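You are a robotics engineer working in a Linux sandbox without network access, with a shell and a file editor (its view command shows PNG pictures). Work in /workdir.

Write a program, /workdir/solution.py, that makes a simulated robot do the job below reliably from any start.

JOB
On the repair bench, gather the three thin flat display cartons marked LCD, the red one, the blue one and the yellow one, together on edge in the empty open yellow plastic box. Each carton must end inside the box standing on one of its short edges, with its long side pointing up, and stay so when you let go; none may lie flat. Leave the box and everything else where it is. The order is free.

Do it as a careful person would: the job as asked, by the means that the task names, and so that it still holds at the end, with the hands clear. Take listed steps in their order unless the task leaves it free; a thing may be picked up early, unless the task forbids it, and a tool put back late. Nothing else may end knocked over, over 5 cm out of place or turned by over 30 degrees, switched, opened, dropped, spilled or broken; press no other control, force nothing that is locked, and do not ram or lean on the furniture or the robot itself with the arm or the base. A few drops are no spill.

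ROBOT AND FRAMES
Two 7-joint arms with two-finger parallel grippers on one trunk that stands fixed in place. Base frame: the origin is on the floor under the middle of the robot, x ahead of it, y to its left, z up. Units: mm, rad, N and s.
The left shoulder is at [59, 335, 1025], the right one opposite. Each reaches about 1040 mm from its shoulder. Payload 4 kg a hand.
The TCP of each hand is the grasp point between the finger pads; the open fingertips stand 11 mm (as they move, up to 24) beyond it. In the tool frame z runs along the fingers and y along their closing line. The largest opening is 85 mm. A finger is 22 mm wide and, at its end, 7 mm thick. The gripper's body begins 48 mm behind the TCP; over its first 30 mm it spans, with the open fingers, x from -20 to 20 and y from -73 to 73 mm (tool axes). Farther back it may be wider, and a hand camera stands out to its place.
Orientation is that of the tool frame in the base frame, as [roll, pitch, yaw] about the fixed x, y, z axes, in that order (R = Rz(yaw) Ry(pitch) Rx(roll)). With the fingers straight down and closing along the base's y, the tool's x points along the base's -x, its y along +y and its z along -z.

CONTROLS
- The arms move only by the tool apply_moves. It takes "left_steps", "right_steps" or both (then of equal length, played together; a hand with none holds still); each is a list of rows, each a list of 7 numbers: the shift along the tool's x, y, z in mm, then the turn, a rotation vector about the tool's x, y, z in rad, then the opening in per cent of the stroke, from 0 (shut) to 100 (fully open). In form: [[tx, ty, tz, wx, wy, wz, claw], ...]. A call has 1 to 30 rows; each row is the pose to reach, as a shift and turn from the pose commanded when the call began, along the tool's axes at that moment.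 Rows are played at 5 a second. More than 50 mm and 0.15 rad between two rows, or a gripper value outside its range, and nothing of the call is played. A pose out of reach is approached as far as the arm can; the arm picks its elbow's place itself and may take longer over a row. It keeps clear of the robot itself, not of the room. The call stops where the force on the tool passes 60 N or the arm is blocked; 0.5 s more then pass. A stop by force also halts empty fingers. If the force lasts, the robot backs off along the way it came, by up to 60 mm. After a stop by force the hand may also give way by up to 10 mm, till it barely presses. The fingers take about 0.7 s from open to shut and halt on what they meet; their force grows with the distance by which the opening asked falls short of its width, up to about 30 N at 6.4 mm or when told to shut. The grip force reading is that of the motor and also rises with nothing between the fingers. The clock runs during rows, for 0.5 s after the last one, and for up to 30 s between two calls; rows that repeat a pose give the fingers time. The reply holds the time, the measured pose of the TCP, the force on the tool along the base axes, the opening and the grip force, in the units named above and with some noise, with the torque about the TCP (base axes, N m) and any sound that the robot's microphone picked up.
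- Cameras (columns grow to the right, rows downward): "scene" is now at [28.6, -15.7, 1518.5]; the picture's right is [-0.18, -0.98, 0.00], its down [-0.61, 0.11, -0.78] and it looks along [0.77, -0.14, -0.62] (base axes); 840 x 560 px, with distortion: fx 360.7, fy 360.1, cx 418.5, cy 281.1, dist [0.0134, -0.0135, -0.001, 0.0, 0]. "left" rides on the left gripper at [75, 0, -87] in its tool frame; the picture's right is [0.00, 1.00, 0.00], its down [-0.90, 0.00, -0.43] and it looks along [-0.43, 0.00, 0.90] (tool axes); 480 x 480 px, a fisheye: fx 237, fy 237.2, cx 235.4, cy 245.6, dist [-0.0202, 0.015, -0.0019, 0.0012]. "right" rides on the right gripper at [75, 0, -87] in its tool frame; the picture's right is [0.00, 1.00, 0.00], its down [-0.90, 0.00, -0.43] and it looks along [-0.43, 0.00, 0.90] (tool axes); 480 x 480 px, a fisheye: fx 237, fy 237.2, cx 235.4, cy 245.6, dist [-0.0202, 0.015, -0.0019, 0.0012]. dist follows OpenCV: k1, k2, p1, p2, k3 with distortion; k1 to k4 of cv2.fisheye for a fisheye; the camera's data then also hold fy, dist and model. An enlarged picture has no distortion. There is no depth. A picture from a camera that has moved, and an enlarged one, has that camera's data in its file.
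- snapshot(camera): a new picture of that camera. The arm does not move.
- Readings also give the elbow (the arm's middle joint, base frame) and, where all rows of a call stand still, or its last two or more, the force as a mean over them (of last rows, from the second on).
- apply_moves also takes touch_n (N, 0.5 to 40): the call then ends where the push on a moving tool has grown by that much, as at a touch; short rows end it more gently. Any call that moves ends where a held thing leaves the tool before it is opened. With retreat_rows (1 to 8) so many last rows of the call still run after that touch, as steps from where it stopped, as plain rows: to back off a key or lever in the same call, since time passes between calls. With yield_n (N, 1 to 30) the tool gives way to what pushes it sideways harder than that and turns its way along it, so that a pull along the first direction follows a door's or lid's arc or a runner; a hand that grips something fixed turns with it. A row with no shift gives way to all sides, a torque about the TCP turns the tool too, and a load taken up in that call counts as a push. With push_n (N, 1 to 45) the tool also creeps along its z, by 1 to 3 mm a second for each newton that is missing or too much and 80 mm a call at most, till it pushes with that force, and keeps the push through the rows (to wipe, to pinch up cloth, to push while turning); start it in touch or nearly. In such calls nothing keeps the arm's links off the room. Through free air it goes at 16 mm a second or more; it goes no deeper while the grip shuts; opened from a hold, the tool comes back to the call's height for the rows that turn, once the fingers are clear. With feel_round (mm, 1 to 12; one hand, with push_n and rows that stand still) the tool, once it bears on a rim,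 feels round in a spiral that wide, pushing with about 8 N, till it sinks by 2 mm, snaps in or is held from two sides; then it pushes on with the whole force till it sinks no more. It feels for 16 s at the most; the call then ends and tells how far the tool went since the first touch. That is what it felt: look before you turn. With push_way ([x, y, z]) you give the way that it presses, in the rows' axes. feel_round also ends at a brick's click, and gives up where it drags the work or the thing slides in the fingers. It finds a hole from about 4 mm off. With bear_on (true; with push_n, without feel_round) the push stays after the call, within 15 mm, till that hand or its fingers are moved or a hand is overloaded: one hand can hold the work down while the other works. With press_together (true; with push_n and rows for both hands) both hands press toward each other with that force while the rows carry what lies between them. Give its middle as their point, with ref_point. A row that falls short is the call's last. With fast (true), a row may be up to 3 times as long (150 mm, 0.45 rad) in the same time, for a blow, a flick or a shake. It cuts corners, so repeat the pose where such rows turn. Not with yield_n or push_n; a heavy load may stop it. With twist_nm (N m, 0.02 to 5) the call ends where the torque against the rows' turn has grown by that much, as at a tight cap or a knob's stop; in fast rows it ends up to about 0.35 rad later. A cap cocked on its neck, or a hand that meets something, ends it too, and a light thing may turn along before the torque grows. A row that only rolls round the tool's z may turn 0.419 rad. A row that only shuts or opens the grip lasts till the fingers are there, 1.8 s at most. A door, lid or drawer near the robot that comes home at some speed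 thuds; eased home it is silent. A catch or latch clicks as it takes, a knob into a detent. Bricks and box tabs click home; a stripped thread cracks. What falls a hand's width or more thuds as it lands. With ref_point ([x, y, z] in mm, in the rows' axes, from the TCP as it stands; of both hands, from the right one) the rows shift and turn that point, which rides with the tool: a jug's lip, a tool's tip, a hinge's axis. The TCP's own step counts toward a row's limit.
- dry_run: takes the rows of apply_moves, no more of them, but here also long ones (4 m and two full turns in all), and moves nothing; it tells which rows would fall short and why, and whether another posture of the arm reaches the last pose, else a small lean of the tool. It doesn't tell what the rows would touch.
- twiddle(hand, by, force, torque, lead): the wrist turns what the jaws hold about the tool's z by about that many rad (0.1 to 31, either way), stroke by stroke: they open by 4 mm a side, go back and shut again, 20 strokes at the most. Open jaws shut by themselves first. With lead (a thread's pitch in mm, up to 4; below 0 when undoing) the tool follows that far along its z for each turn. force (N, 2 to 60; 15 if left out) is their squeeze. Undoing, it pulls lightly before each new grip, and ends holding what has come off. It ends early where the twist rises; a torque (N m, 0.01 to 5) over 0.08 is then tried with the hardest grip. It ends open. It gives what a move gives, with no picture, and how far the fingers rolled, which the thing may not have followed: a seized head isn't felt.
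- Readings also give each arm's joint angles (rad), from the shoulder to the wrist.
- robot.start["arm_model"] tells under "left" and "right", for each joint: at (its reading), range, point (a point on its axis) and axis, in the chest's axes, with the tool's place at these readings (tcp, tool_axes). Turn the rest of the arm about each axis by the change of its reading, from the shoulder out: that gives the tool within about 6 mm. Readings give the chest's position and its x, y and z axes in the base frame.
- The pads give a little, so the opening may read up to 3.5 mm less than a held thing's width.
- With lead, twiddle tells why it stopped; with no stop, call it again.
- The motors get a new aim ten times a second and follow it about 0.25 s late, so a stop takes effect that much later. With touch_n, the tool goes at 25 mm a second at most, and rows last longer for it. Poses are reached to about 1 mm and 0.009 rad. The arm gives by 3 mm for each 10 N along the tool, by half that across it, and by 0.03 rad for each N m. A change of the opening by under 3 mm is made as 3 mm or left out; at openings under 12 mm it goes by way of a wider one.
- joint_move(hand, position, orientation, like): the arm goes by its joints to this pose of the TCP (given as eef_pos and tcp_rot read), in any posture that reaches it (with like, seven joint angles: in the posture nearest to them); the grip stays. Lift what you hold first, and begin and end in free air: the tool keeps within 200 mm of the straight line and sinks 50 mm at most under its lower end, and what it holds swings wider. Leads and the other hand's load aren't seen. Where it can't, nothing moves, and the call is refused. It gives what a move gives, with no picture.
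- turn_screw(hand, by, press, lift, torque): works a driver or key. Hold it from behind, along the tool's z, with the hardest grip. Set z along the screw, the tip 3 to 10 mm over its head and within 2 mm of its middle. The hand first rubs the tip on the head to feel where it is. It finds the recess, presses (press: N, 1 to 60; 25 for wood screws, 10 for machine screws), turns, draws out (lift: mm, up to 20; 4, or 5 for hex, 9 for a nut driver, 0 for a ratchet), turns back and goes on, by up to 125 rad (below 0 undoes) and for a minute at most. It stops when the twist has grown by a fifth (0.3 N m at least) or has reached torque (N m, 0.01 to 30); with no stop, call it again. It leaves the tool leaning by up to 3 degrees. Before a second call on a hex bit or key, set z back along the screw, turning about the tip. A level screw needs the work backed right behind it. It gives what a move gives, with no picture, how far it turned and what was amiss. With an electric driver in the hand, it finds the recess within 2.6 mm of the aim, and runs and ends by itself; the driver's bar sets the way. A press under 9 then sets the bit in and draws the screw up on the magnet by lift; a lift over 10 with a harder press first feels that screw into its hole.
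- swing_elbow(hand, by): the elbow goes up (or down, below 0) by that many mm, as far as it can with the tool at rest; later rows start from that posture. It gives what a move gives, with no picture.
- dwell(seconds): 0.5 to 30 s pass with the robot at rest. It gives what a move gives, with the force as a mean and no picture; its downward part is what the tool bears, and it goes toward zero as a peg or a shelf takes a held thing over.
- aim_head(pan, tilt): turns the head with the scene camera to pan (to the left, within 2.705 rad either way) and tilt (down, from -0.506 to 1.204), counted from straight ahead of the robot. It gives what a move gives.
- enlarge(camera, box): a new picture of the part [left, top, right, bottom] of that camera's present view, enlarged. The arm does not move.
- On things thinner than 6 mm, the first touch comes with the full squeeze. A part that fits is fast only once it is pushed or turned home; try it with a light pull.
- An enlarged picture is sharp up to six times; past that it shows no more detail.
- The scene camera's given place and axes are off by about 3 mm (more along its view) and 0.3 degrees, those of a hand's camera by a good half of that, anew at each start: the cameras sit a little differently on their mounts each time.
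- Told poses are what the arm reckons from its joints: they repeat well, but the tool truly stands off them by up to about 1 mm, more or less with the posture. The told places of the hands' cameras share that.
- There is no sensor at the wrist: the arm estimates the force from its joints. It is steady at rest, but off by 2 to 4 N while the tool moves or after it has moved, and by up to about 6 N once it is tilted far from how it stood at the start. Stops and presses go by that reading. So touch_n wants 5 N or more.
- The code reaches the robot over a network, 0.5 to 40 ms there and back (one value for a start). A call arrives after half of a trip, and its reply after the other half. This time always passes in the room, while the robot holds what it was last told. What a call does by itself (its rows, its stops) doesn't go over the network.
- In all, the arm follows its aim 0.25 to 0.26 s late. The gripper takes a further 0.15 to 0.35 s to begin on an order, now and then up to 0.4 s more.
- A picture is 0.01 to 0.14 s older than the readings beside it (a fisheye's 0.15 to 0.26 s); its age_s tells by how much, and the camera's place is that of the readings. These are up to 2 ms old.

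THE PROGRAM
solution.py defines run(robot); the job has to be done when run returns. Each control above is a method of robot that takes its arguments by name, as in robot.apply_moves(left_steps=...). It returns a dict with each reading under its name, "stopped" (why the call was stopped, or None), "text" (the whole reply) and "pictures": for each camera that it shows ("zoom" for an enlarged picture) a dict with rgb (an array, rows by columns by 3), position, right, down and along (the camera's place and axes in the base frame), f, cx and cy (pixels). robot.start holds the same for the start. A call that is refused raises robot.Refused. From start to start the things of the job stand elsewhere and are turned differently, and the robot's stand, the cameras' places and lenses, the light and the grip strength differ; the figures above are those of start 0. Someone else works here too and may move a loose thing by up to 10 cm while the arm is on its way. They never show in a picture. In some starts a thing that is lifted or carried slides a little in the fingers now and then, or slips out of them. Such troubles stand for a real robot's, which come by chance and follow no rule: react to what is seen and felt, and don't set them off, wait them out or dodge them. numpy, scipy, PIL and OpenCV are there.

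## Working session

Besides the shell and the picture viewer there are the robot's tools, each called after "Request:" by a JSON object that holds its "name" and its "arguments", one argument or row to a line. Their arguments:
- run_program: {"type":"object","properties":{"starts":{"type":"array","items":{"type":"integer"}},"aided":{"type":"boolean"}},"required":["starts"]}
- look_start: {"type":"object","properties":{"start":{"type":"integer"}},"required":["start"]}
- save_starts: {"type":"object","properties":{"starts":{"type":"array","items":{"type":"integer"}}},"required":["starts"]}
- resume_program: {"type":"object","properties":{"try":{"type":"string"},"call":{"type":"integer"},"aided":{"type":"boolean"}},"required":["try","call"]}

Start 0 reads:
time_s: 0.0
left_eef_pos: [488.2, 238.9, 1056.1]
left_tcp_rot: [3.14, 0.002, 3.14]
left_contact_force: [0.0, 0.0, 0.0]
left_ft_torque: [0.0, 0.0, 0.0]
left_opening: 85.1
left_finger_force: 0.1
left_joint angles: [-0.274, 0.398, -0.721, 1.433, 0.264, 1.408, 2.693]
left_elbow: [211.2, 380.1, 1413.8]
right_eef_pos: [511.7, -183.0, 1046.1]
right_tcp_rot: [3.142, 0.0, -3.142]
right_contact_force: [0.0, 0.0, 0.0]
right_ft_torque: [0.0, 0.0, 0.0]
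right_opening: 85.1
right_finger_force: 0.1
right_joint angles: [-0.148, 0.513, -0.782, 1.326, 0.356, 1.443, 2.531]
right_elbow: [259.9, -366.8, 1393.0]
chest position: [-0.1, 0.0, 1024.9]
chest axes: [[1.0, -0.0002, 0.0], [0.0002, 1.0, 0.0], [0.0, 0.0, 1.0]]
head pan, tilt: [-0.183, 0.67]
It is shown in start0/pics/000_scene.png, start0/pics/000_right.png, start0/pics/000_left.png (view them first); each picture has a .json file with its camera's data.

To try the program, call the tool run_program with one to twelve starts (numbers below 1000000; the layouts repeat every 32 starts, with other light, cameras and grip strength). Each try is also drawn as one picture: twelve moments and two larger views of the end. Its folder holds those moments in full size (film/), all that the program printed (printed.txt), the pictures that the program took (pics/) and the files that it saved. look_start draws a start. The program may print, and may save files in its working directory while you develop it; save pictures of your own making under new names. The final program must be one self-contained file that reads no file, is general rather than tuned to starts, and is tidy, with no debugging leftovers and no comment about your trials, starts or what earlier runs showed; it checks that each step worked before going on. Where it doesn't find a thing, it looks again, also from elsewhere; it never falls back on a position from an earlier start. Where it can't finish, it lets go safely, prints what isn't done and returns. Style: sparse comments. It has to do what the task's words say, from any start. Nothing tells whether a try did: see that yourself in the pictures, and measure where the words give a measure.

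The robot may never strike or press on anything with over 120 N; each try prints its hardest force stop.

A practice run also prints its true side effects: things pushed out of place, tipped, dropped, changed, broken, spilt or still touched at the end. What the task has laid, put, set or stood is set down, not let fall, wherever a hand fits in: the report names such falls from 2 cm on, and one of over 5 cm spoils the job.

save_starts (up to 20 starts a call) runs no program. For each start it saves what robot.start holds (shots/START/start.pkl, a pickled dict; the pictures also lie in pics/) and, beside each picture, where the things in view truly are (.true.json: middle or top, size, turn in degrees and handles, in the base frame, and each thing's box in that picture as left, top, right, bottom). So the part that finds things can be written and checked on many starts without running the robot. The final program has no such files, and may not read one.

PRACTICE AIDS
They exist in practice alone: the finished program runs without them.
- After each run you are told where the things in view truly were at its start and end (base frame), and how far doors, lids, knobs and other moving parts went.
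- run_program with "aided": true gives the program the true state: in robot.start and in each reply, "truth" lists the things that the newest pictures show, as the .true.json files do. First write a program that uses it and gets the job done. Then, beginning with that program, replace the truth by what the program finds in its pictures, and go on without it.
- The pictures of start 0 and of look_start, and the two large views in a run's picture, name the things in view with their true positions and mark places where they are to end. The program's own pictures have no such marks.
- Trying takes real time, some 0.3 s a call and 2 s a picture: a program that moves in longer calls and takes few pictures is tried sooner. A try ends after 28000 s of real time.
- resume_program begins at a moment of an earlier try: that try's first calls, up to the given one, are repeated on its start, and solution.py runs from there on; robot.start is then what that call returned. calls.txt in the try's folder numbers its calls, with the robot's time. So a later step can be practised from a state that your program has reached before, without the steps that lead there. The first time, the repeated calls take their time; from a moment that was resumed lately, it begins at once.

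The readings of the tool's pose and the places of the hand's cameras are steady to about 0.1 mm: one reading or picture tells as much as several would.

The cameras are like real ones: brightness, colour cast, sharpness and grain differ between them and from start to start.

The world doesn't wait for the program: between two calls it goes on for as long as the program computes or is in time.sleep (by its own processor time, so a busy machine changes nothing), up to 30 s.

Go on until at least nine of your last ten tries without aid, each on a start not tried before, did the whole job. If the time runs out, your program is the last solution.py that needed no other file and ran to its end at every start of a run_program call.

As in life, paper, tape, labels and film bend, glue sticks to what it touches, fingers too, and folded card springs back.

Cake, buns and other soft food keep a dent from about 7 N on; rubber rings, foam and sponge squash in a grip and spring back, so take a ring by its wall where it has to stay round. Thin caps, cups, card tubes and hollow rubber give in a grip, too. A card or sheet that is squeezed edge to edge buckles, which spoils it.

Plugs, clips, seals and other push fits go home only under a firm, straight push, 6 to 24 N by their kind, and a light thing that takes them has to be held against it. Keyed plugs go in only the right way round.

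```bash
cd /workdir; ls -laR . | head -50; cat start0/pics/*.json; nproc; free -g; python3 -c "import cv2, scipy, numpy; print(cv2.__version__, scipy.__version__, numpy.__version__)"; pip list 2>/dev/null
```

```text
.:
total 16
drwxr-xr-x  4 agent agent 4096 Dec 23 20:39 .
drwxr-xr-x 22 root  root  4096 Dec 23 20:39 ..
drwxr-xr-x  2 agent agent 4096 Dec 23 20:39 pics
drwxr-xr-x  3 agent agent 4096 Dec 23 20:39 start0

./pics:
total 8
drwxr-xr-x 2 agent agent 4096 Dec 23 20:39 .
drwxr-xr-x 4 agent agent 4096 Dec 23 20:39 ..

./start0:
total 12
drwxr-xr-x 3 agent agent 4096 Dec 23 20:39 .
drwxr-xr-x 4 agent agent 4096 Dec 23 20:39 ..
drwxr-xr-x 2 agent agent 4096 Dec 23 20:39 pics

./start0/pics:
total 1292
drwxr-xr-x 2 agent agent   4096 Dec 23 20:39 .
drwxr-xr-x 3 agent agent   4096 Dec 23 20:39 ..
-rw-r--r-- 1 agent agent    269 Jan  1  1970 000_left.json
-rw-r--r-- 1 agent agent 323686 Jan  1  1970 000_left.png
-rw-r--r-- 1 agent agent    269 Jan  1  1970 000_right.json
-rw-r--r-- 1 agent agent 283308 Jan  1  1970 000_right.png
-rw-r--r-- 1 agent agent    270 Jan  1  1970 000_scene.json
-rw-r--r-- 1 agent agent 686468 Jan  1  1970 000_scene.png
{"position": [413.1, 238.4, 1142.4], "right": [0.0024, 1.0, 0.0014], "down": [0.9024, -0.0027, 0.4309], "along": [0.4309, 0.0002, -0.9024], "f": 237.0, "cx": 235.4, "cy": 245.6, "fy": 237.2, "dist": [-0.0202, 0.015, -0.0019, 0.0012], "model": "fisheye", "age_s": 0.153}{"position": [436.4, -183.3, 1134.4], "right": [0.0008, 1.0, 0.0003], "down": [0.903, -0.0009, 0.4296], "along": [0.4296, -0.0001, -0.903], "f": 237.0, "cx": 235.4, "cy": 245.6, "fy": 237.2, "dist": [-0.0202, 0.015, -0.0019, 0.0012], "model": "fisheye", "age_s": 0.193}{"position": [28.6, -15.7, 1518.5], "right": [-0.1825, -0.9832, 0.0], "down": [-0.6104, 0.1133,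 -0.784], "along": [0.7708, -0.1431, -0.6208], "f": 360.7, "cx": 418.5, "cy": 281.1, "fy": 360.1, "dist": [0.0134, -0.0135, -0.001, 0.0, 0], "model": "radial", "age_s": 0.053}2
               total        used        free      shared  buff/cache   available
Mem:               3           0           3           0           0           3
Swap:              0           0           0
4.12.0 1.16.1 2.3.5
```

View /workdir/start0/pics/000_scene.png

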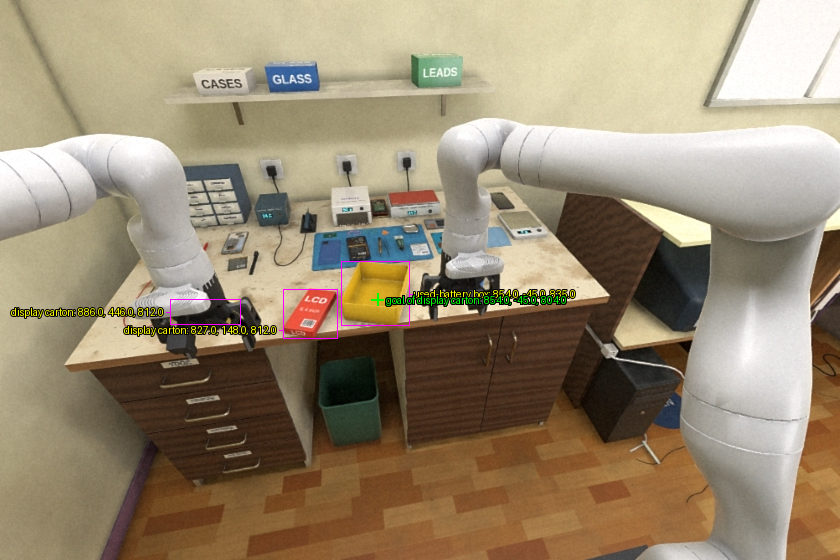

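View /workdir/start0/pics/000_right.png

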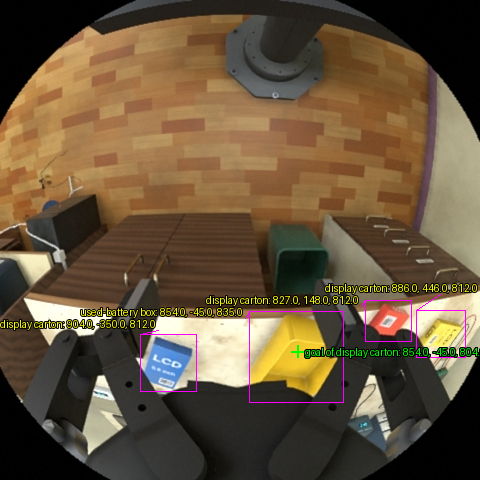

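View /workdir/start0/pics/000_left.png

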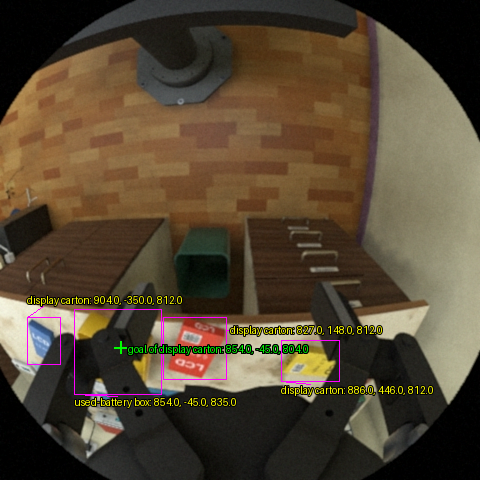

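Request:
{"name": "save_starts", "arguments": {
  "starts": [0,1,2,3,4,5,6,7,8,9,10,11,12,13,14,15]
}}

```text
shots/0: start.pkl, pics/000_scene.true.json, pics/000_right.true.json, pics/000_left.true.json
shots/1: start.pkl, pics/000_scene.true.json, pics/000_right.true.json, pics/000_left.true.json
shots/2: start.pkl, pics/000_scene.true.json, pics/000_right.true.json, pics/000_left.true.json
shots/3: start.pkl, pics/000_scene.true.json, pics/000_right.true.json, pics/000_left.true.json
shots/4: start.pkl, pics/000_scene.true.json, pics/000_right.true.json, pics/000_left.true.json
shots/5: start.pkl, pics/000_scene.true.json, pics/000_right.true.json, pics/000_left.true.json
shots/6: start.pkl, pics/000_scene.true.json, pics/000_right.true.json, pics/000_left.true.json
shots/7: start.pkl, pics/000_scene.true.json, pics/000_right.true.json, pics/000_left.true.json
shots/8: start.pkl, pics/000_scene.true.json, pics/000_right.true.json, pics/000_left.true.json
shots/9: start.pkl, pics/000_scene.true.json, pics/000_right.true.json, pics/000_left.true.json
shots/10: start.pkl, pics/000_scene.true.json, pics/000_right.true.json, pics/000_left.true.json
shots/11: start.pkl, pics/000_scene.true.json, pics/000_right.true.json, pics/000_left.true.json
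shots/12: start.pkl, pics/000_scene.true.json, pics/000_right.true.json, pics/000_left.true.json
shots/13: start.pkl, pics/000_scene.true.json, pics/000_right.true.json, pics/000_left.true.json
shots/14: start.pkl, pics/000_scene.true.json, pics/000_right.true.json, pics/000_left.true.json
shots/15: start.pkl, pics/000_scene.true.json, pics/000_right.true.json, pics/000_left.true.json
```

```bash
cd /workdir; ls shots/0 shots/0/pics; cat shots/0/pics/*.true.json; python3 -c "
import pickle
d=pickle.load(open('shots/0/start.pkl','rb'))
for k,v in d.items():
    if k=='pictures':
        for c,p in v.items(): print(c,{a:(b if a!='rgb' else b.shape) for a,b in p.items()})
    else: print(k,repr(v))
"
```

```text
shots/0:
pics
start.pkl

shots/0/pics:
000_left.json
000_left.png
000_left.true.json
000_right.json
000_right.png
000_right.true.json
000_scene.json
000_scene.png
000_scene.true.json
{"time_s": 0.0, "things": [{"name": "display carton", "centre": [827.0, 148.0, 812.0], "size": [86.0, 170.0, 24.0], "yaw": -111.0, "tilt": 0, "foot_top_z": [800.0, 824.0], "box": [163, 317, 226, 379]}, {"name": "dead cell box", "top": [854.0, -45.0, 804.0], "size": [154.0, 194.0], "yaw": 71.0}, {"name": "display carton", "centre": [904.0, -350.0, 812.0], "size": [86.0, 170.0, 24.0], "yaw": 66.0, "tilt": 0, "foot_top_z": [800.0, 824.0], "box": [27, 317, 60, 364]}, {"name": "display carton", "centre": [886.0, 446.0, 812.0], "size": [86.0, 170.0, 24.0], "yaw": -19.0, "tilt": 0, "foot_top_z": [800.0, 824.0], "box": [281, 340, 339, 381]}, {"name": "used-battery box", "centre": [854.0, -45.0, 835.0], "size": [160.0, 200.0, 70.0], "yaw": 71.0, "tilt": 0, "foot_top_z": [800.0, 870.0], "box": [74, 309, 161, 394]}]}{"time_s": 0.0, "things": [{"name": "display carton", "centre": [827.0, 148.0, 812.0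], "size": [86.0, 170.0, 24.0], "yaw": -111.0, "tilt": 0, "foot_top_z": [800.0, 824.0], "box": [365, 300, 411, 341]}, {"name": "dead cell box", "top": [854.0, -45.0, 804.0], "size": [154.0, 194.0], "yaw": 71.0}, {"name": "display carton", "centre": [904.0, -350.0, 812.0], "size": [86.0, 170.0, 24.0], "yaw": 66.0, "tilt": 0, "foot_top_z": [800.0, 824.0], "box": [140, 334, 196, 391]}, {"name": "display carton", "centre": [886.0, 446.0, 812.0], "size": [86.0, 170.0, 24.0], "yaw": -19.0, "tilt": 0, "foot_top_z": [800.0, 824.0], "box": [416, 310, 465, 357]}, {"name": "used-battery box", "centre": [854.0, -45.0, 835.0], "size": [160.0, 200.0, 70.0], "yaw": 71.0, "tilt": 0, "foot_top_z": [800.0, 870.0], "box": [249, 311, 343, 402]}]}{"time_s": 0.0, "things": [{"name": "display carton", "centre": [827.0, 148.0, 812.0], "size": [86.0, 170.0, 24.0], "yaw": -111.0, "tilt": 0, "foot_top_z": [800.0, 824.0], "box": [283, 289, 337, 338]}, {"name": "dead cell box", "top": [854.0, -45.0, 804.0], "size": [154.0, 194.0], "yaw": 71.0}, {"name": "display carton", "centre": [904.0, -350.0, 812.0], "size": [86.0, 170.0, 24.0], "yaw": 66.0, "tilt": 0, "foot_top_z": [800.0, 824.0]}, {"name": "display carton", "centre": [886.0, 446.0, 812.0], "size": [86.0, 170.0, 24.0], "yaw": -19.0, "tilt": 0, "foot_top_z": [800.0, 824.0], "box": [170, 299, 240, 324]}, {"name": "used-battery box", "centre": [854.0, -45.0, 835.0], "size": [160.0, 200.0, 70.0], "yaw": 71.0, "tilt": 0, "foot_top_z": [800.0, 870.0], "box": [341, 261, 409, 325]}]}stopped None
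text 'time_s: 0.0\nleft_eef_pos: [488.2, 238.9, 1056.1]\nleft_tcp_rot: [3.14, 0.002, 3.14]\nleft_contact_force: [0.0, 0.0, 0.0]\nleft_ft_torque: [0.0, 0.0, 0.0]\nleft_opening: 85.1\nleft_finger_force: 0.1\nleft_joint angles: [-0.274, 0.398, -0.721, 1.433, 0.264, 1.408, 2.693]\nleft_elbow: [211.2, 380.1, 1413.8]\nright_eef_pos: [511.7, -183.0, 1046.1]\nright_tcp_rot: [3.142, 0.0, -3.142]\nright_contact_force: [0.0, 0.0, 0.0]\nright_ft_torque: [0.0, 0.0, 0.0]\nright_opening: 85.1\nright_finger_force: 0.1\nright_joint angles: [-0.148, 0.513, -0.782, 1.326, 0.356, 1.443, 2.531]\nright_elbow: [259.9, -366.8, 1393.0]\nchest position: [-0.1, 0.0, 1024.9]\nchest axes: [[1.0, -0.0002, 0.0], [0.0002, 1.0, 0.0], [0.0, 0.0, 1.0]]\nhead pan, tilt: [-0.183, 0.67]'
time_s 0.0
left_eef_pos [488.2, 238.9, 1056.1]
left_tcp_rot [3.14, 0.002, 3.14]
left_contact_force [0.0, 0.0, 0.0]
left_ft_torque [0.0, 0.0, 0.0]
left_opening 85.1
left_finger_force 0.1
left_joint angles [-0.274, 0.398, -0.721, 1.433, 0.264, 1.408, 2.693]
left_elbow [211.2, 380.1, 1413.8]
right_eef_pos [511.7, -183.0, 1046.1]
right_tcp_rot [3.142, 0.0, -3.142]
right_contact_force [0.0, 0.0, 0.0]
right_ft_torque [0.0, 0.0, 0.0]
right_opening 85.1
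right_finger_force 0.1
right_joint angles [-0.148, 0.513, -0.782, 1.326, 0.356, 1.443, 2.531]
right_elbow [259.9, -366.8, 1393.0]
chest position [-0.1, 0.0, 1024.9]
chest axes [[1.0, -0.0002, 0.0], [0.0002, 1.0, 0.0], [0.0, 0.0, 1.0]]
head pan, tilt [-0.183, 0.67]
scene {'position': array([  28.6,  -15.7, 1518.5]), 'right': array([-0.1825, -0.9832,  0.    ]), 'down': array([-0.6104,  0.1133, -0.784 ]), 'along': array([ 0.7708, -0.1431, -0.6208]), 'f': 360.7, 'cx': 418.5, 'cy': 281.1, 'fy': 360.1, 'dist': array([ 0.0134, -0.0135, -0.001 ,  0.    ,  0.    ]), 'model': 'radial', 'age_s': 0.053, 'rgb': (560, 840, 3)}
right {'position': array([ 436.4, -183.3, 1134.4]), 'right': array([8.e-04, 1.e+00, 3.e-04]), 'down': array([ 9.030e-01, -9.000e-04,  4.296e-01]), 'along': array([ 4.296e-01, -1.000e-04, -9.030e-01]), 'f': 237.0, 'cx': 235.4, 'cy': 245.6, 'fy': 237.2, 'dist': array([-0.0202,  0.015 , -0.0019,  0.0012]), 'model': 'fisheye', 'age_s': 0.193, 'rgb': (480, 480, 3)}
left {'position': array([ 413.1,  238.4, 1142.4]), 'right': array([0.0024, 1.    , 0.0014]), 'down': array([ 0.9024, -0.0027,  0.4309]), 'along': array([ 4.309e-01,  2.000e-04, -9.024e-01]), 'f': 237.0, 'cx': 235.4, 'cy': 245.6, 'fy': 237.2, 'dist': array([-0.0202,  0.015 , -0.0019,  0.0012]), 'model': 'fisheye', 'age_s': 0.153, 'rgb': (480, 480, 3)}
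arm_model {'left': {'at': [-0.27332, 0.39724, -0.72065, 1.43204, 0.2632, 1.40918, 2.69252], 'range': [[-3.05433, 3.05433], [-2.19911, 2.19911], [-3.05433, 3.05433], [0.03491, 2.53073], [-3.05433, 3.05433], [-2.04204, 2.04204], [-3.05433, 3.05433]], 'point': [[60.0, 330.0, -128.4], [58.6, 335.2, 0.0], [135.2, 363.3, 194.0], [211.1, 379.6, 389.6], [393.9, 284.4, 357.8], [488.0, 238.7, 340.8], [488.1, 238.8, 173.4]], 'axis': [[0.0, 0.0, -1.0], [-0.2699, 0.9629, 0.0], [0.3725, 0.1044, 0.9222], [0.3831, 0.8878, -0.2552], [0.8887, -0.4296, -0.1604], [0.4355, 0.9002, 0.0016], [0.0012, 0.0013, -1.0]], 'slides': [False, False, False, False, False, False, False], 'tcp': [488.2, 239.0, 31.3], 'tool_axes': [[-1.0, 0.0015, -0.0012], [0.0015, 1.0, 0.0013], [0.0012, 0.0013, -1.0]]}, 'right': {'at': [-0.14853, 0.514, -0.78138, 1.3261, 0.35657, 1.44269, 2.53003], 'range': [[-3.05433, 3.05433], [-2.19911, 2.19911], [-3.05433, 3.05433], [0.03491, 2.53073], [-3.05433, 3.05433], [-2.04204, 2.04204], [-3.05433, 3.05433]], 'point': [[60.0, -330.0, -128.4], [59.2, -335.3, 0.0], [160.6, -356.9, 183.2], [259.6, -367.2, 368.6], [425.7, -243.5, 344.2], [511.7, -183.0, 330.7], [511.6, -182.9, 163.2]], 'axis': [[0.0, 0.0, 1.0], [0.148, 0.989, 0.0], [-0.4862, 0.0727, -0.8708], [-0.5014, 0.7929, 0.3462], [-0.8121, -0.5693, 0.1276], [-0.574, 0.8188, -0.0001], [-0.0002, 0.0, 1.0]], 'slides': [False, False, False, False, False, False, False], 'tcp': [511.6, -182.8, 21.2], 'tool_axes': [[-1.0, 0.0001, -0.0002], [0.0001, 1.0, 0.0001], [0.0002, 0.0, -1.0]]}}
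```

```bash
cd /workdir; cat > lay.py <<'E'
import json,glob,pickle,sys,os
for s in sorted(int(x) for x in os.listdir('shots')):
    th={}
    for f in glob.glob(f'shots/{s}/pics/*.true.json'):
        for t in json.load(open(f))['things']:
            th[(t['name'],tuple(t.get('centre',t.get('top'))))]=t
    d=pickle.load(open(f'shots/{s}/start.pkl','rb'))
    print(s,d['head pan, tilt'],d['left_eef_pos'],d['right_eef_pos'],d['chest position'])
    for k,t in sorted(th.items()):
        print('   ',k,t['size'],t['yaw'],t.get('tilt'))
E
python3 lay.py
python3 -c "
from PIL import Image
for b in range(0,16,4):
    M=Image.new('RGB',(1680,1120))
    for i in range(4):
        M.paste(Image.open(f'shots/{b+i}/pics/000_scene.png'),(840*(i%2),560*(i//2)))
    M.save(f'/tmp/m{b}.png')
"
```

```text
0 [-0.183, 0.67] [488.2, 238.9, 1056.1] [511.7, -183.0, 1046.1] [-0.1, 0.0, 1024.9]
    ('dead cell box', (854.0, -45.0, 804.0)) [154.0, 194.0] 71.0 None
    ('display carton', (827.0, 148.0, 812.0)) [86.0, 170.0, 24.0] -111.0 0
    ('display carton', (886.0, 446.0, 812.0)) [86.0, 170.0, 24.0] -19.0 0
    ('display carton', (904.0, -350.0, 812.0)) [86.0, 170.0, 24.0] 66.0 0
    ('used-battery box', (854.0, -45.0, 835.0)) [160.0, 200.0, 70.0] 71.0 0
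1 [0.134, 0.855] [483.0, 249.4, 1069.4] [436.2, -145.4, 1047.4] [0.0, -0.1, 1024.8]
    ('dead cell box', (762.0, 8.0, 804.0)) [154.0, 194.0] -98.0 None
    ('display carton', (780.0, 200.0, 812.0)) [86.0, 170.0, 24.0] -90.0 0
    ('display carton', (799.0, -277.0, 812.0)) [86.0, 170.0, 24.0] 39.0 0
    ('display carton', (839.0, 344.0, 812.0)) [86.0, 170.0, 24.0] 57.0 0
    ('used-battery box', (762.0, 8.0, 835.0)) [160.0, 200.0, 70.0] -98.0 0
2 [0.072, 0.848] [484.3, 246.4, 1042.4] [409.5, -209.2, 1122.2] [0.0, -0.0, 1024.9]
    ('dead cell box', (864.0, -77.0, 804.0)) [154.0, 194.0] -115.0 None
    ('display carton', (789.0, 157.0, 812.0)) [86.0, 170.0, 24.0] -97.0 0
    ('display carton', (806.0, -421.0, 812.0)) [86.0, 170.0, 24.0] 30.0 0
    ('display carton', (856.0, 328.0, 812.0)) [86.0, 170.0, 24.0] 19.0 0
3 [0.171, 0.585] [482.4, 248.9, 1062.2] [418.0, -191.9, 1096.7] [0.2, -0.1, 1024.9]
    ('dead cell box', (848.0, -93.0, 804.0)) [154.0, 194.0] 96.0 None
    ('display carton', (775.0, -421.0, 812.0)) [86.0, 170.0, 24.0] 92.0 0
    ('display carton', (873.0, 415.0, 812.0)) [86.0, 170.0, 24.0] 105.0 0
    ('display carton', (900.0, 182.0, 812.0)) [86.0, 170.0, 24.0] 168.0 0
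4 [0.169, 0.852] [479.4, 255.5, 1069.7] [421.5, -184.0, 1097.6] [-0.1, -0.0, 1024.8]
    ('dead cell box', (844.0, -48.0, 804.0)) [154.0, 194.0] -76.0 None
    ('display carton', (809.0, -324.0, 812.0)) [86.0, 170.0, 24.0] -155.0 0
    ('display carton', (861.0, 382.0, 812.0)) [86.0, 170.0, 24.0] 59.0 0
    ('display carton', (862.0, 158.0, 812.0)) [86.0, 170.0, 24.0] 1.0 0
5 [-0.016, 0.552] [408.5, 210.1, 1124.3] [494.6, -224.7, 1031.9] [0.1, -0.1, 1024.8]
    ('dead cell box', (866.0, -120.0, 804.0)) [154.0, 194.0] 72.0 None
    ('display carton', (816.0, 321.0, 812.0)) [86.0, 170.0, 24.0] 149.0 0
    ('display carton', (923.0, -349.0, 812.0)) [86.0, 170.0, 24.0] 49.0 0
    ('display carton', (940.0, 80.0, 812.0)) [86.0, 170.0, 24.0] -86.0 0
    ('used-battery box', (866.0, -120.0, 835.0)) [160.0, 200.0, 70.0] 72.0 0
6 [0.188, 0.716] [505.2, 200.1, 1039.9] [435.0, -149.1, 1065.3] [0.1, -0.0, 1024.8]
    ('dead cell box', (833.0, -51.0, 804.0)) [154.0, 194.0] -153.0 None
    ('display carton', (766.0, 340.0, 812.0)) [86.0, 170.0, 24.0] -20.0 0
    ('display carton', (830.0, 150.0, 812.0)) [86.0, 170.0, 24.0] -90.0 0
    ('display carton', (849.0, -327.0, 812.0)) [86.0, 170.0, 24.0] -1.0 0
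7 [0.099, 0.913] [512.3, 180.5, 1019.0] [425.7, -171.5, 1119.4] [0.0, -0.2, 1024.9]
    ('dead cell box', (833.0, -60.0, 804.0)) [154.0, 194.0] -82.0 None
    ('display carton', (799.0, 342.0, 812.0)) [86.0, 170.0, 24.0] 24.0 0
    ('display carton', (886.0, -333.0, 812.0)) [86.0, 170.0, 24.0] 170.0 0
    ('display carton', (898.0, 178.0, 812.0)) [86.0, 170.0, 24.0] -81.0 0
    ('used-battery box', (833.0, -60.0, 835.0)) [160.0, 200.0, 70.0] -82.0 0
8 [-0.101, 0.595] [308.7, 573.8, 1117.7] [498.6, -216.1, 1060.8] [0.1, 0.1, 1024.8]
    ('dead cell box', (834.0, -68.0, 804.0)) [154.0, 194.0] -23.0 None
    ('display carton', (806.0, 173.0, 812.0)) [86.0, 170.0, 24.0] -87.0 0
    ('display carton', (872.0, 343.0, 812.0)) [86.0, 170.0, 24.0] 84.0 0
    ('display carton', (882.0, -401.0, 812.0)) [86.0, 170.0, 24.0] -128.0 0
    ('used-battery box', (834.0, -68.0, 835.0)) [160.0, 200.0, 70.0] -23.0 0
9 [0.031, 0.833] [412.4, 203.6, 1090.6] [486.4, -242.5, 1034.3] [0.1, -0.1, 1024.7]
    ('dead cell box', (806.0, -60.0, 804.0)) [154.0, 194.0] -2.0 None
    ('display carton', (830.0, -320.0, 812.0)) [86.0, 170.0, 24.0] 50.0 0
    ('display carton', (843.0, 353.0, 812.0)) [86.0, 170.0, 24.0] -68.0 0
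    ('display carton', (849.0, 116.0, 812.0)) [86.0, 170.0, 24.0] 100.0 0
    ('used-battery box', (806.0, -60.0, 835.0)) [160.0, 200.0, 70.0] -2.0 0
10 [-0.127, 0.777] [503.3, 204.7, 1028.8] [419.3, -188.9, 1079.4] [-0.2, 0.1, 1024.8]
    ('dead cell box', (803.0, -75.0, 804.0)) [154.0, 194.0] -100.0 None
    ('display carton', (830.0, -366.0, 812.0)) [86.0, 170.0, 24.0] -12.0 0
    ('display carton', (833.0, 320.0, 812.0)) [86.0, 170.0, 24.0] -27.0 0
    ('display carton', (870.0, 158.0, 812.0)) [86.0, 170.0, 24.0] -97.0 0
11 [-0.072, 0.831] [462.1, 285.9, 1041.2] [440.0, -133.5, 1104.1] [-0.1, 0.1, 1024.8]
    ('dead cell box', (745.0, -46.0, 804.0)) [154.0, 194.0] 98.0 None
    ('display carton', (722.0, 153.0, 812.0)) [86.0, 170.0, 24.0] 50.0 0
    ('display carton', (774.0, 408.0, 812.0)) [86.0, 170.0, 24.0] -139.0 0
    ('display carton', (842.0, -317.0, 812.0)) [86.0, 170.0, 24.0] 56.0 0
    ('used-battery box', (745.0, -46.0, 835.0)) [160.0, 200.0, 70.0] 98.0 0
12 [-0.01, 0.986] [310.9, 572.7, 1055.7] [480.0, -255.1, 1016.3] [0.0, 0.0, 1024.8]
    ('dead cell box', (784.0, -72.0, 804.0)) [154.0, 194.0] 113.0 None
    ('display carton', (745.0, -413.0, 812.0)) [86.0, 170.0, 24.0] 60.0 0
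    ('display carton', (755.0, 361.0, 812.0)) [86.0, 170.0, 24.0] -138.0 0
    ('display carton', (774.0, 158.0, 812.0)) [86.0, 170.0, 24.0] 173.0 0
    ('used-battery box', (784.0, -72.0, 835.0)) [160.0, 200.0, 70.0] 113.0 0
13 [-0.072, 0.866] [504.2, 201.5, 1051.2] [437.6, -142.8, 1104.3] [0.0, 0.2, 1025.0]
    ('display carton', (816.0, 406.0, 812.0)) [86.0, 170.0, 24.0] 38.0 0
    ('display carton', (946.0, -306.0, 812.0)) [86.0, 170.0, 24.0] -8.0 0
    ('display carton', (955.0, 201.0, 812.0)) [86.0, 170.0, 24.0] 175.0 0
14 [-0.161, 0.876] [438.7, 138.0, 1052.6] [429.8, -162.7, 1119.9] [-0.1, -0.0, 1024.8]
    ('dead cell box', (844.0, -111.0, 804.0)) [154.0, 194.0] 126.0 None
    ('display carton', (850.0, 265.0, 812.0)) [86.0, 170.0, 24.0] 18.0 0
    ('display carton', (864.0, -437.0, 812.0)) [86.0, 170.0, 24.0] 134.0 0
    ('display carton', (905.0, 88.0, 812.0)) [86.0, 170.0, 24.0] 99.0 0
15 [-0.087, 0.606] [483.3, 249.0, 1024.6] [501.4, -211.4, 1032.3] [0.1, 0.0, 1024.9]
    ('dead cell box', (816.0, -84.0, 804.0)) [154.0, 194.0] -100.0 None
    ('display carton', (730.0, 136.0, 812.0)) [86.0, 170.0, 24.0] -10.0 0
    ('display carton', (731.0, 381.0, 812.0)) [86.0, 170.0, 24.0] -9.0 0
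    ('display carton', (773.0, -347.0, 812.0)) [86.0, 170.0, 24.0] -83.0 0
    ('used-battery box', (816.0, -84.0, 835.0)) [160.0, 200.0, 70.0] -100.0 0
```

Request:
{"name": "save_starts", "arguments": {
  "starts": [16,17,18,19,20,21,22,23]
}}

```text
shots/16: start.pkl, pics/000_scene.true.json, pics/000_right.true.json, pics/000_left.true.json
shots/17: start.pkl, pics/000_scene.true.json, pics/000_right.true.json, pics/000_left.true.json
shots/18: start.pkl, pics/000_scene.true.json, pics/000_right.true.json, pics/000_left.true.json
shots/19: start.pkl, pics/000_scene.true.json, pics/000_right.true.json, pics/000_left.true.json
shots/20: start.pkl, pics/000_scene.true.json, pics/000_right.true.json, pics/000_left.true.json
shots/21: start.pkl, pics/000_scene.true.json, pics/000_right.true.json, pics/000_left.true.json
shots/22: start.pkl, pics/000_scene.true.json, pics/000_right.true.json, pics/000_left.true.json
shots/23: start.pkl, pics/000_scene.true.json, pics/000_right.true.json, pics/000_left.true.json
```

View /tmp/m0.png

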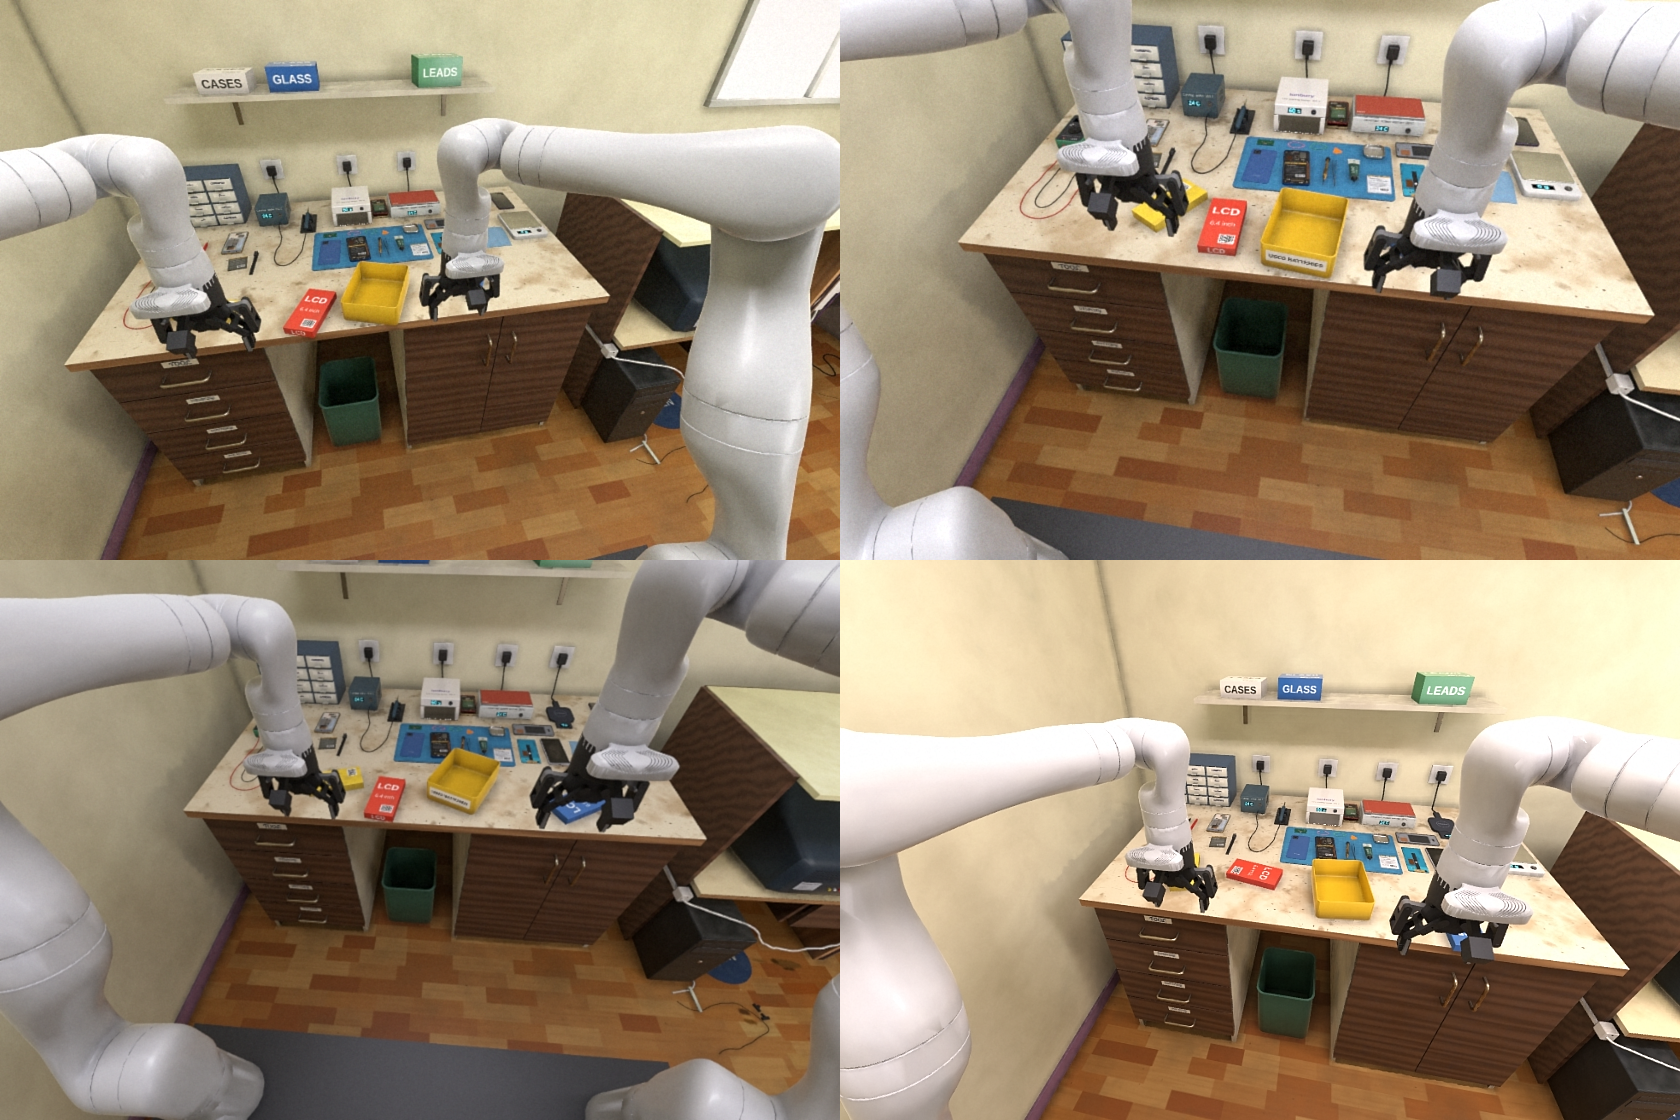

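View /tmp/m8.png

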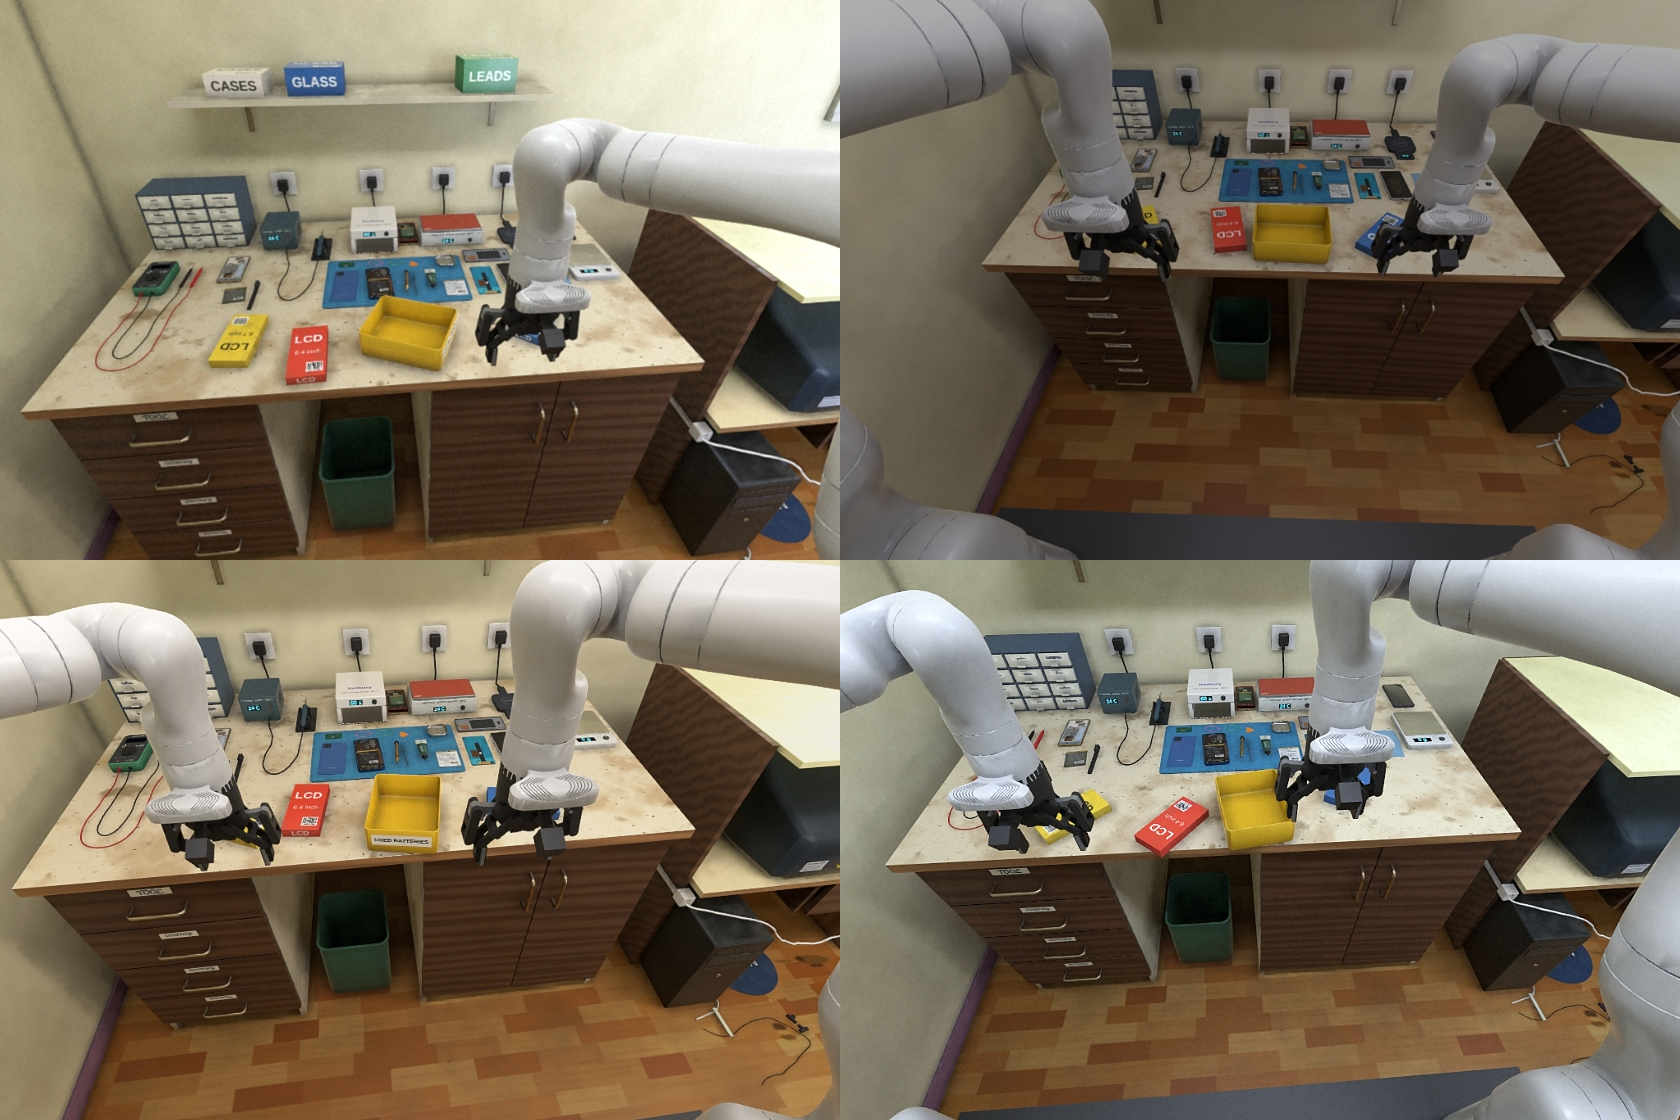

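```bash
cd /workdir; python3 lay.py | tail -48 | grep -v dead
```

```text
    ('display carton', (730.0, 136.0, 812.0)) [86.0, 170.0, 24.0] -10.0 0
    ('display carton', (731.0, 381.0, 812.0)) [86.0, 170.0, 24.0] -9.0 0
    ('display carton', (773.0, -347.0, 812.0)) [86.0, 170.0, 24.0] -83.0 0
    ('used-battery box', (816.0, -84.0, 835.0)) [160.0, 200.0, 70.0] -100.0 0
16 [0.197, 0.806] [497.4, 218.1, 1050.9] [444.3, -117.2, 1076.5] [-0.2, 0.0, 1024.8]
    ('display carton', (738.0, 169.0, 812.0)) [86.0, 170.0, 24.0] -95.0 0
    ('display carton', (755.0, -274.0, 812.0)) [86.0, 170.0, 24.0] -86.0 0
    ('display carton', (797.0, 325.0, 812.0)) [86.0, 170.0, 24.0] -121.0 0
    ('used-battery box', (727.0, -27.0, 835.0)) [160.0, 200.0, 70.0] 167.0 0
17 [0.246, 0.559] [436.1, 145.3, 1046.0] [512.4, -180.4, 1034.3] [-0.2, -0.1, 1025.0]
    ('display carton', (818.0, 424.0, 812.0)) [86.0, 170.0, 24.0] -125.0 0
    ('display carton', (837.0, 135.0, 812.0)) [86.0, 170.0, 24.0] 44.0 0
    ('display carton', (953.0, -412.0, 812.0)) [86.0, 170.0, 24.0] -93.0 0
    ('used-battery box', (820.0, -77.0, 835.0)) [160.0, 200.0, 70.0] 4.0 0
18 [0.023, 0.963] [405.4, 216.9, 1088.2] [420.1, -187.1, 1088.7] [0.1, -0.1, 1024.8]
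    ('display carton', (718.0, 366.0, 812.0)) [86.0, 170.0, 24.0] -20.0 0
    ('display carton', (761.0, 122.0, 812.0)) [86.0, 170.0, 24.0] 48.0 0
    ('display carton', (807.0, -390.0, 812.0)) [86.0, 170.0, 24.0] -27.0 0
19 [-0.07, 0.768] [476.6, 261.9, 1087.3] [442.7, -126.2, 1060.0] [-0.0, 0.0, 1024.9]
    ('display carton', (834.0, 392.0, 812.0)) [86.0, 170.0, 24.0] -64.0 0
    ('display carton', (853.0, -435.0, 812.0)) [86.0, 170.0, 24.0] -117.0 0
    ('display carton', (885.0, 246.0, 812.0)) [86.0, 170.0, 24.0] -87.0 0
20 [-0.115, 0.874] [412.3, 202.4, 1105.3] [432.6, -155.7, 1092.6] [-0.1, -0.1, 1025.1]
    ('display carton', (779.0, -290.0, 812.0)) [86.0, 170.0, 24.0] -63.0 0
    ('display carton', (830.0, 150.0, 812.0)) [86.0, 170.0, 24.0] -90.0 0
    ('display carton', (852.0, 421.0, 812.0)) [86.0, 170.0, 24.0] -123.0 0
21 [0.119, 0.709] [485.9, 244.1, 1062.1] [513.4, -178.7, 1045.1] [0.1, -0.1, 1024.7]
    ('display carton', (777.0, -248.0, 812.0)) [86.0, 170.0, 24.0] -97.0 0
    ('display carton', (817.0, 160.0, 812.0)) [86.0, 170.0, 24.0] 82.0 0
    ('display carton', (836.0, 447.0, 812.0)) [86.0, 170.0, 24.0] -55.0 0
    ('used-battery box', (824.0, -55.0, 835.0)) [160.0, 200.0, 70.0] 1.0 0
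22 [0.07, 0.543] [417.3, 193.1, 1105.2] [441.0, -130.5, 1083.4] [0.0, 0.0, 1024.8]
    ('display carton', (882.0, 419.0, 812.0)) [86.0, 170.0, 24.0] -71.0 0
    ('display carton', (914.0, 188.0, 812.0)) [86.0, 170.0, 24.0] -180.0 0
    ('display carton', (924.0, -276.0, 812.0)) [86.0, 170.0, 24.0] 129.0 0
23 [0.003, 0.653] [417.4, 191.2, 1106.1] [409.9, -208.8, 1123.6] [0.1, 0.1, 1024.8]
    ('display carton', (786.0, -288.0, 812.0)) [86.0, 170.0, 24.0] -14.0 0
    ('display carton', (792.0, 317.0, 812.0)) [86.0, 170.0, 24.0] -97.0 0
    ('display carton', (861.0, 123.0, 812.0)) [86.0, 170.0, 24.0] 88.0 0
```

```bash
mkdir -p /workdir/dev; cd /workdir/dev; cat > kin.py <<'E'
import numpy as np, pickle
from scipy.spatial.transform import Rotation as Rot
def rv(v): return Rot.from_rotvec(v).as_matrix()
class Kin:
    def __init__(s,m,chest=(0,0,1025)):
        s.q0=np.array(m['at']); s.rng=np.array(m['range']); s.p=np.array(m['point'])+chest
        s.a=np.array(m['axis']); s.a/=np.linalg.norm(s.a,axis=1)[:,None]
        s.tcp=np.array(m['tcp'])+chest; s.R=np.array(m['tool_axes']).T
    def fk(s,q):
        R=np.eye(3);t=np.zeros(3);P=[];A=[]
        for i in range(7):
            P.append(R@s.p[i]+t);A.append(R@s.a[i])
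            r=rv(s.a[i]*(q[i]-s.q0[i]))
            t=t+R@(s.p[i]-r@s.p[i]);R=R@r
        return R@s.tcp+t,R@s.R,np.array(P),np.array(A)
if __name__=='__main__':
    np.set_printoptions(precision=2,suppress=True,linewidth=150)
    d=pickle.load(open('../shots/0/start.pkl','rb'))
    for h in ('left','right'):
        k=Kin(d['arm_model'][h])
        p,R,P,A=k.fk(np.zeros(7)); print(h,p,R,P,A,sep='\n')
        for s in (3,8,12):
            e=pickle.load(open(f'../shots/{s}/start.pkl','rb'))
            print(k.fk(e[h+'_joint angles'])[0],e[h+'_eef_pos'],e[h+'_joint angles'],e[h+'_elbow'])
    import json
    def ray(c,u,v):
        x=(u-c['cx'])/c['f'];y=(v-c['cy'])/c['fy']
        return c['right']*x+c['down']*y+c['along']
    for s,pts in ((0,[(66,365),(608,297),(150,445)]),(8,[(22,412),(703,363),(108,520)]),(1,[(960,240),(1650,315),(1042,350)]),(3,[(1080-840,900-560),(1628-840,968-560),(1120-840,990-560)])):
        c=pickle.load(open(f'../shots/{s}/start.pkl','rb'))['pictures']['scene']
        for (u,v),z in zip(pts,(800,800,0)):
            if s==1:u-=840
            r=ray(c,u,v);print(s,c['position']+r*(z-c['position'][2])/r[2])
E
python3 kin.py
```

```text
left
[  59.96  328.64 2069.64]
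[[-1. -0.  0.]
 [ 0. -1. -0.]
 [ 0. -0.  1.]]
[[  60.    330.    896.6 ]
 [  60.06  335.38 1025.  ]
 [  60.01  341.77 1235.36]
 [  59.99  335.39 1445.71]
 [  59.99  329.   1654.15]
 [  59.99  328.81 1760.14]
 [  60.03  328.65 1927.54]]
[[ 0.  0. -1.]
 [ 0.  1.  0.]
 [-0. -0.  1.]
 [-0.  1.  0.]
 [ 0. -0.  1.]
 [ 0.  1.  0.]
 [ 0. -0.  1.]]
[ 482.3   250.07 1061.88] [482.4, 248.9, 1062.2] [-0.079, 0.318, -0.37, 1.449, 0.115, 1.398, 2.845] [187.9, 346.0, 1424.9]
[ 308.28  573.58 1117.82] [308.7, 573.8, 1117.7] [-0.745, 0.08, 0.038, 1.545, -0.003, 1.517, -2.358] [81.0, 357.0, 1444.0]
[ 310.19  573.79 1055.85] [310.9, 572.7, 1055.7] [-0.693, 0.103, 0.093, 1.719, -0.01, 1.318, -2.353] [89.9, 362.0, 1442.9]
right
[  59.81 -328.73 2069.69]
[[-1. -0. -0.]
 [ 0. -1.  0.]
 [-0. -0.  1.]]
[[  60.   -330.    896.6 ]
 [  59.99 -335.36 1025.  ]
 [  60.03 -341.72 1235.41]
 [  59.92 -335.33 1445.74]
 [  59.88 -328.98 1654.17]
 [  59.84 -328.8  1760.19]
 [  59.86 -328.64 1927.69]]
[[ 0.  0.  1.]
 [ 0.  1.  0.]
 [ 0. -0. -1.]
 [ 0.  1. -0.]
 [ 0. -0. -1.]
 [ 0.  1. -0.]
 [ 0. -0. -1.]]
[ 417.5  -192.02 1096.4 ] [418.0, -191.9, 1096.7] [-0.297, 0.264, -0.871, 1.489, 0.201, 1.482, 2.567] [158.0, -368.1, 1432.0]
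[ 498.16 -215.76 1061.03] [498.6, -216.1, 1060.8] [-0.337, 0.513, -0.99, 1.363, 0.424, 1.487, 2.517] [248.1, -405.1, 1394.0]
[ 480.08 -255.32 1016.19] [480.0, -255.1, 1016.3] [-0.571, 0.6, -1.244, 1.557, 0.574, 1.401, 2.419] [250.1, -464.0, 1376.1]
0 [750.2  739.18 800.  ]
0 [ 738.93 -733.35  800.  ]
0 [1005.31  978.91    0.  ]
8 [701.87 740.14 800.  ]
8 [ 693.13 -738.19  800.  ]
8 [918.72 974.97   0.  ]
1 [660.22 797.43 800.  ]
1 [ 643.37 -695.49  800.  ]
1 [837.06 997.29   0.  ]
3 [692.79 688.64 800.  ]
3 [ 704.51 -800.42  800.  ]
3 [877.52 852.58   0.  ]
```

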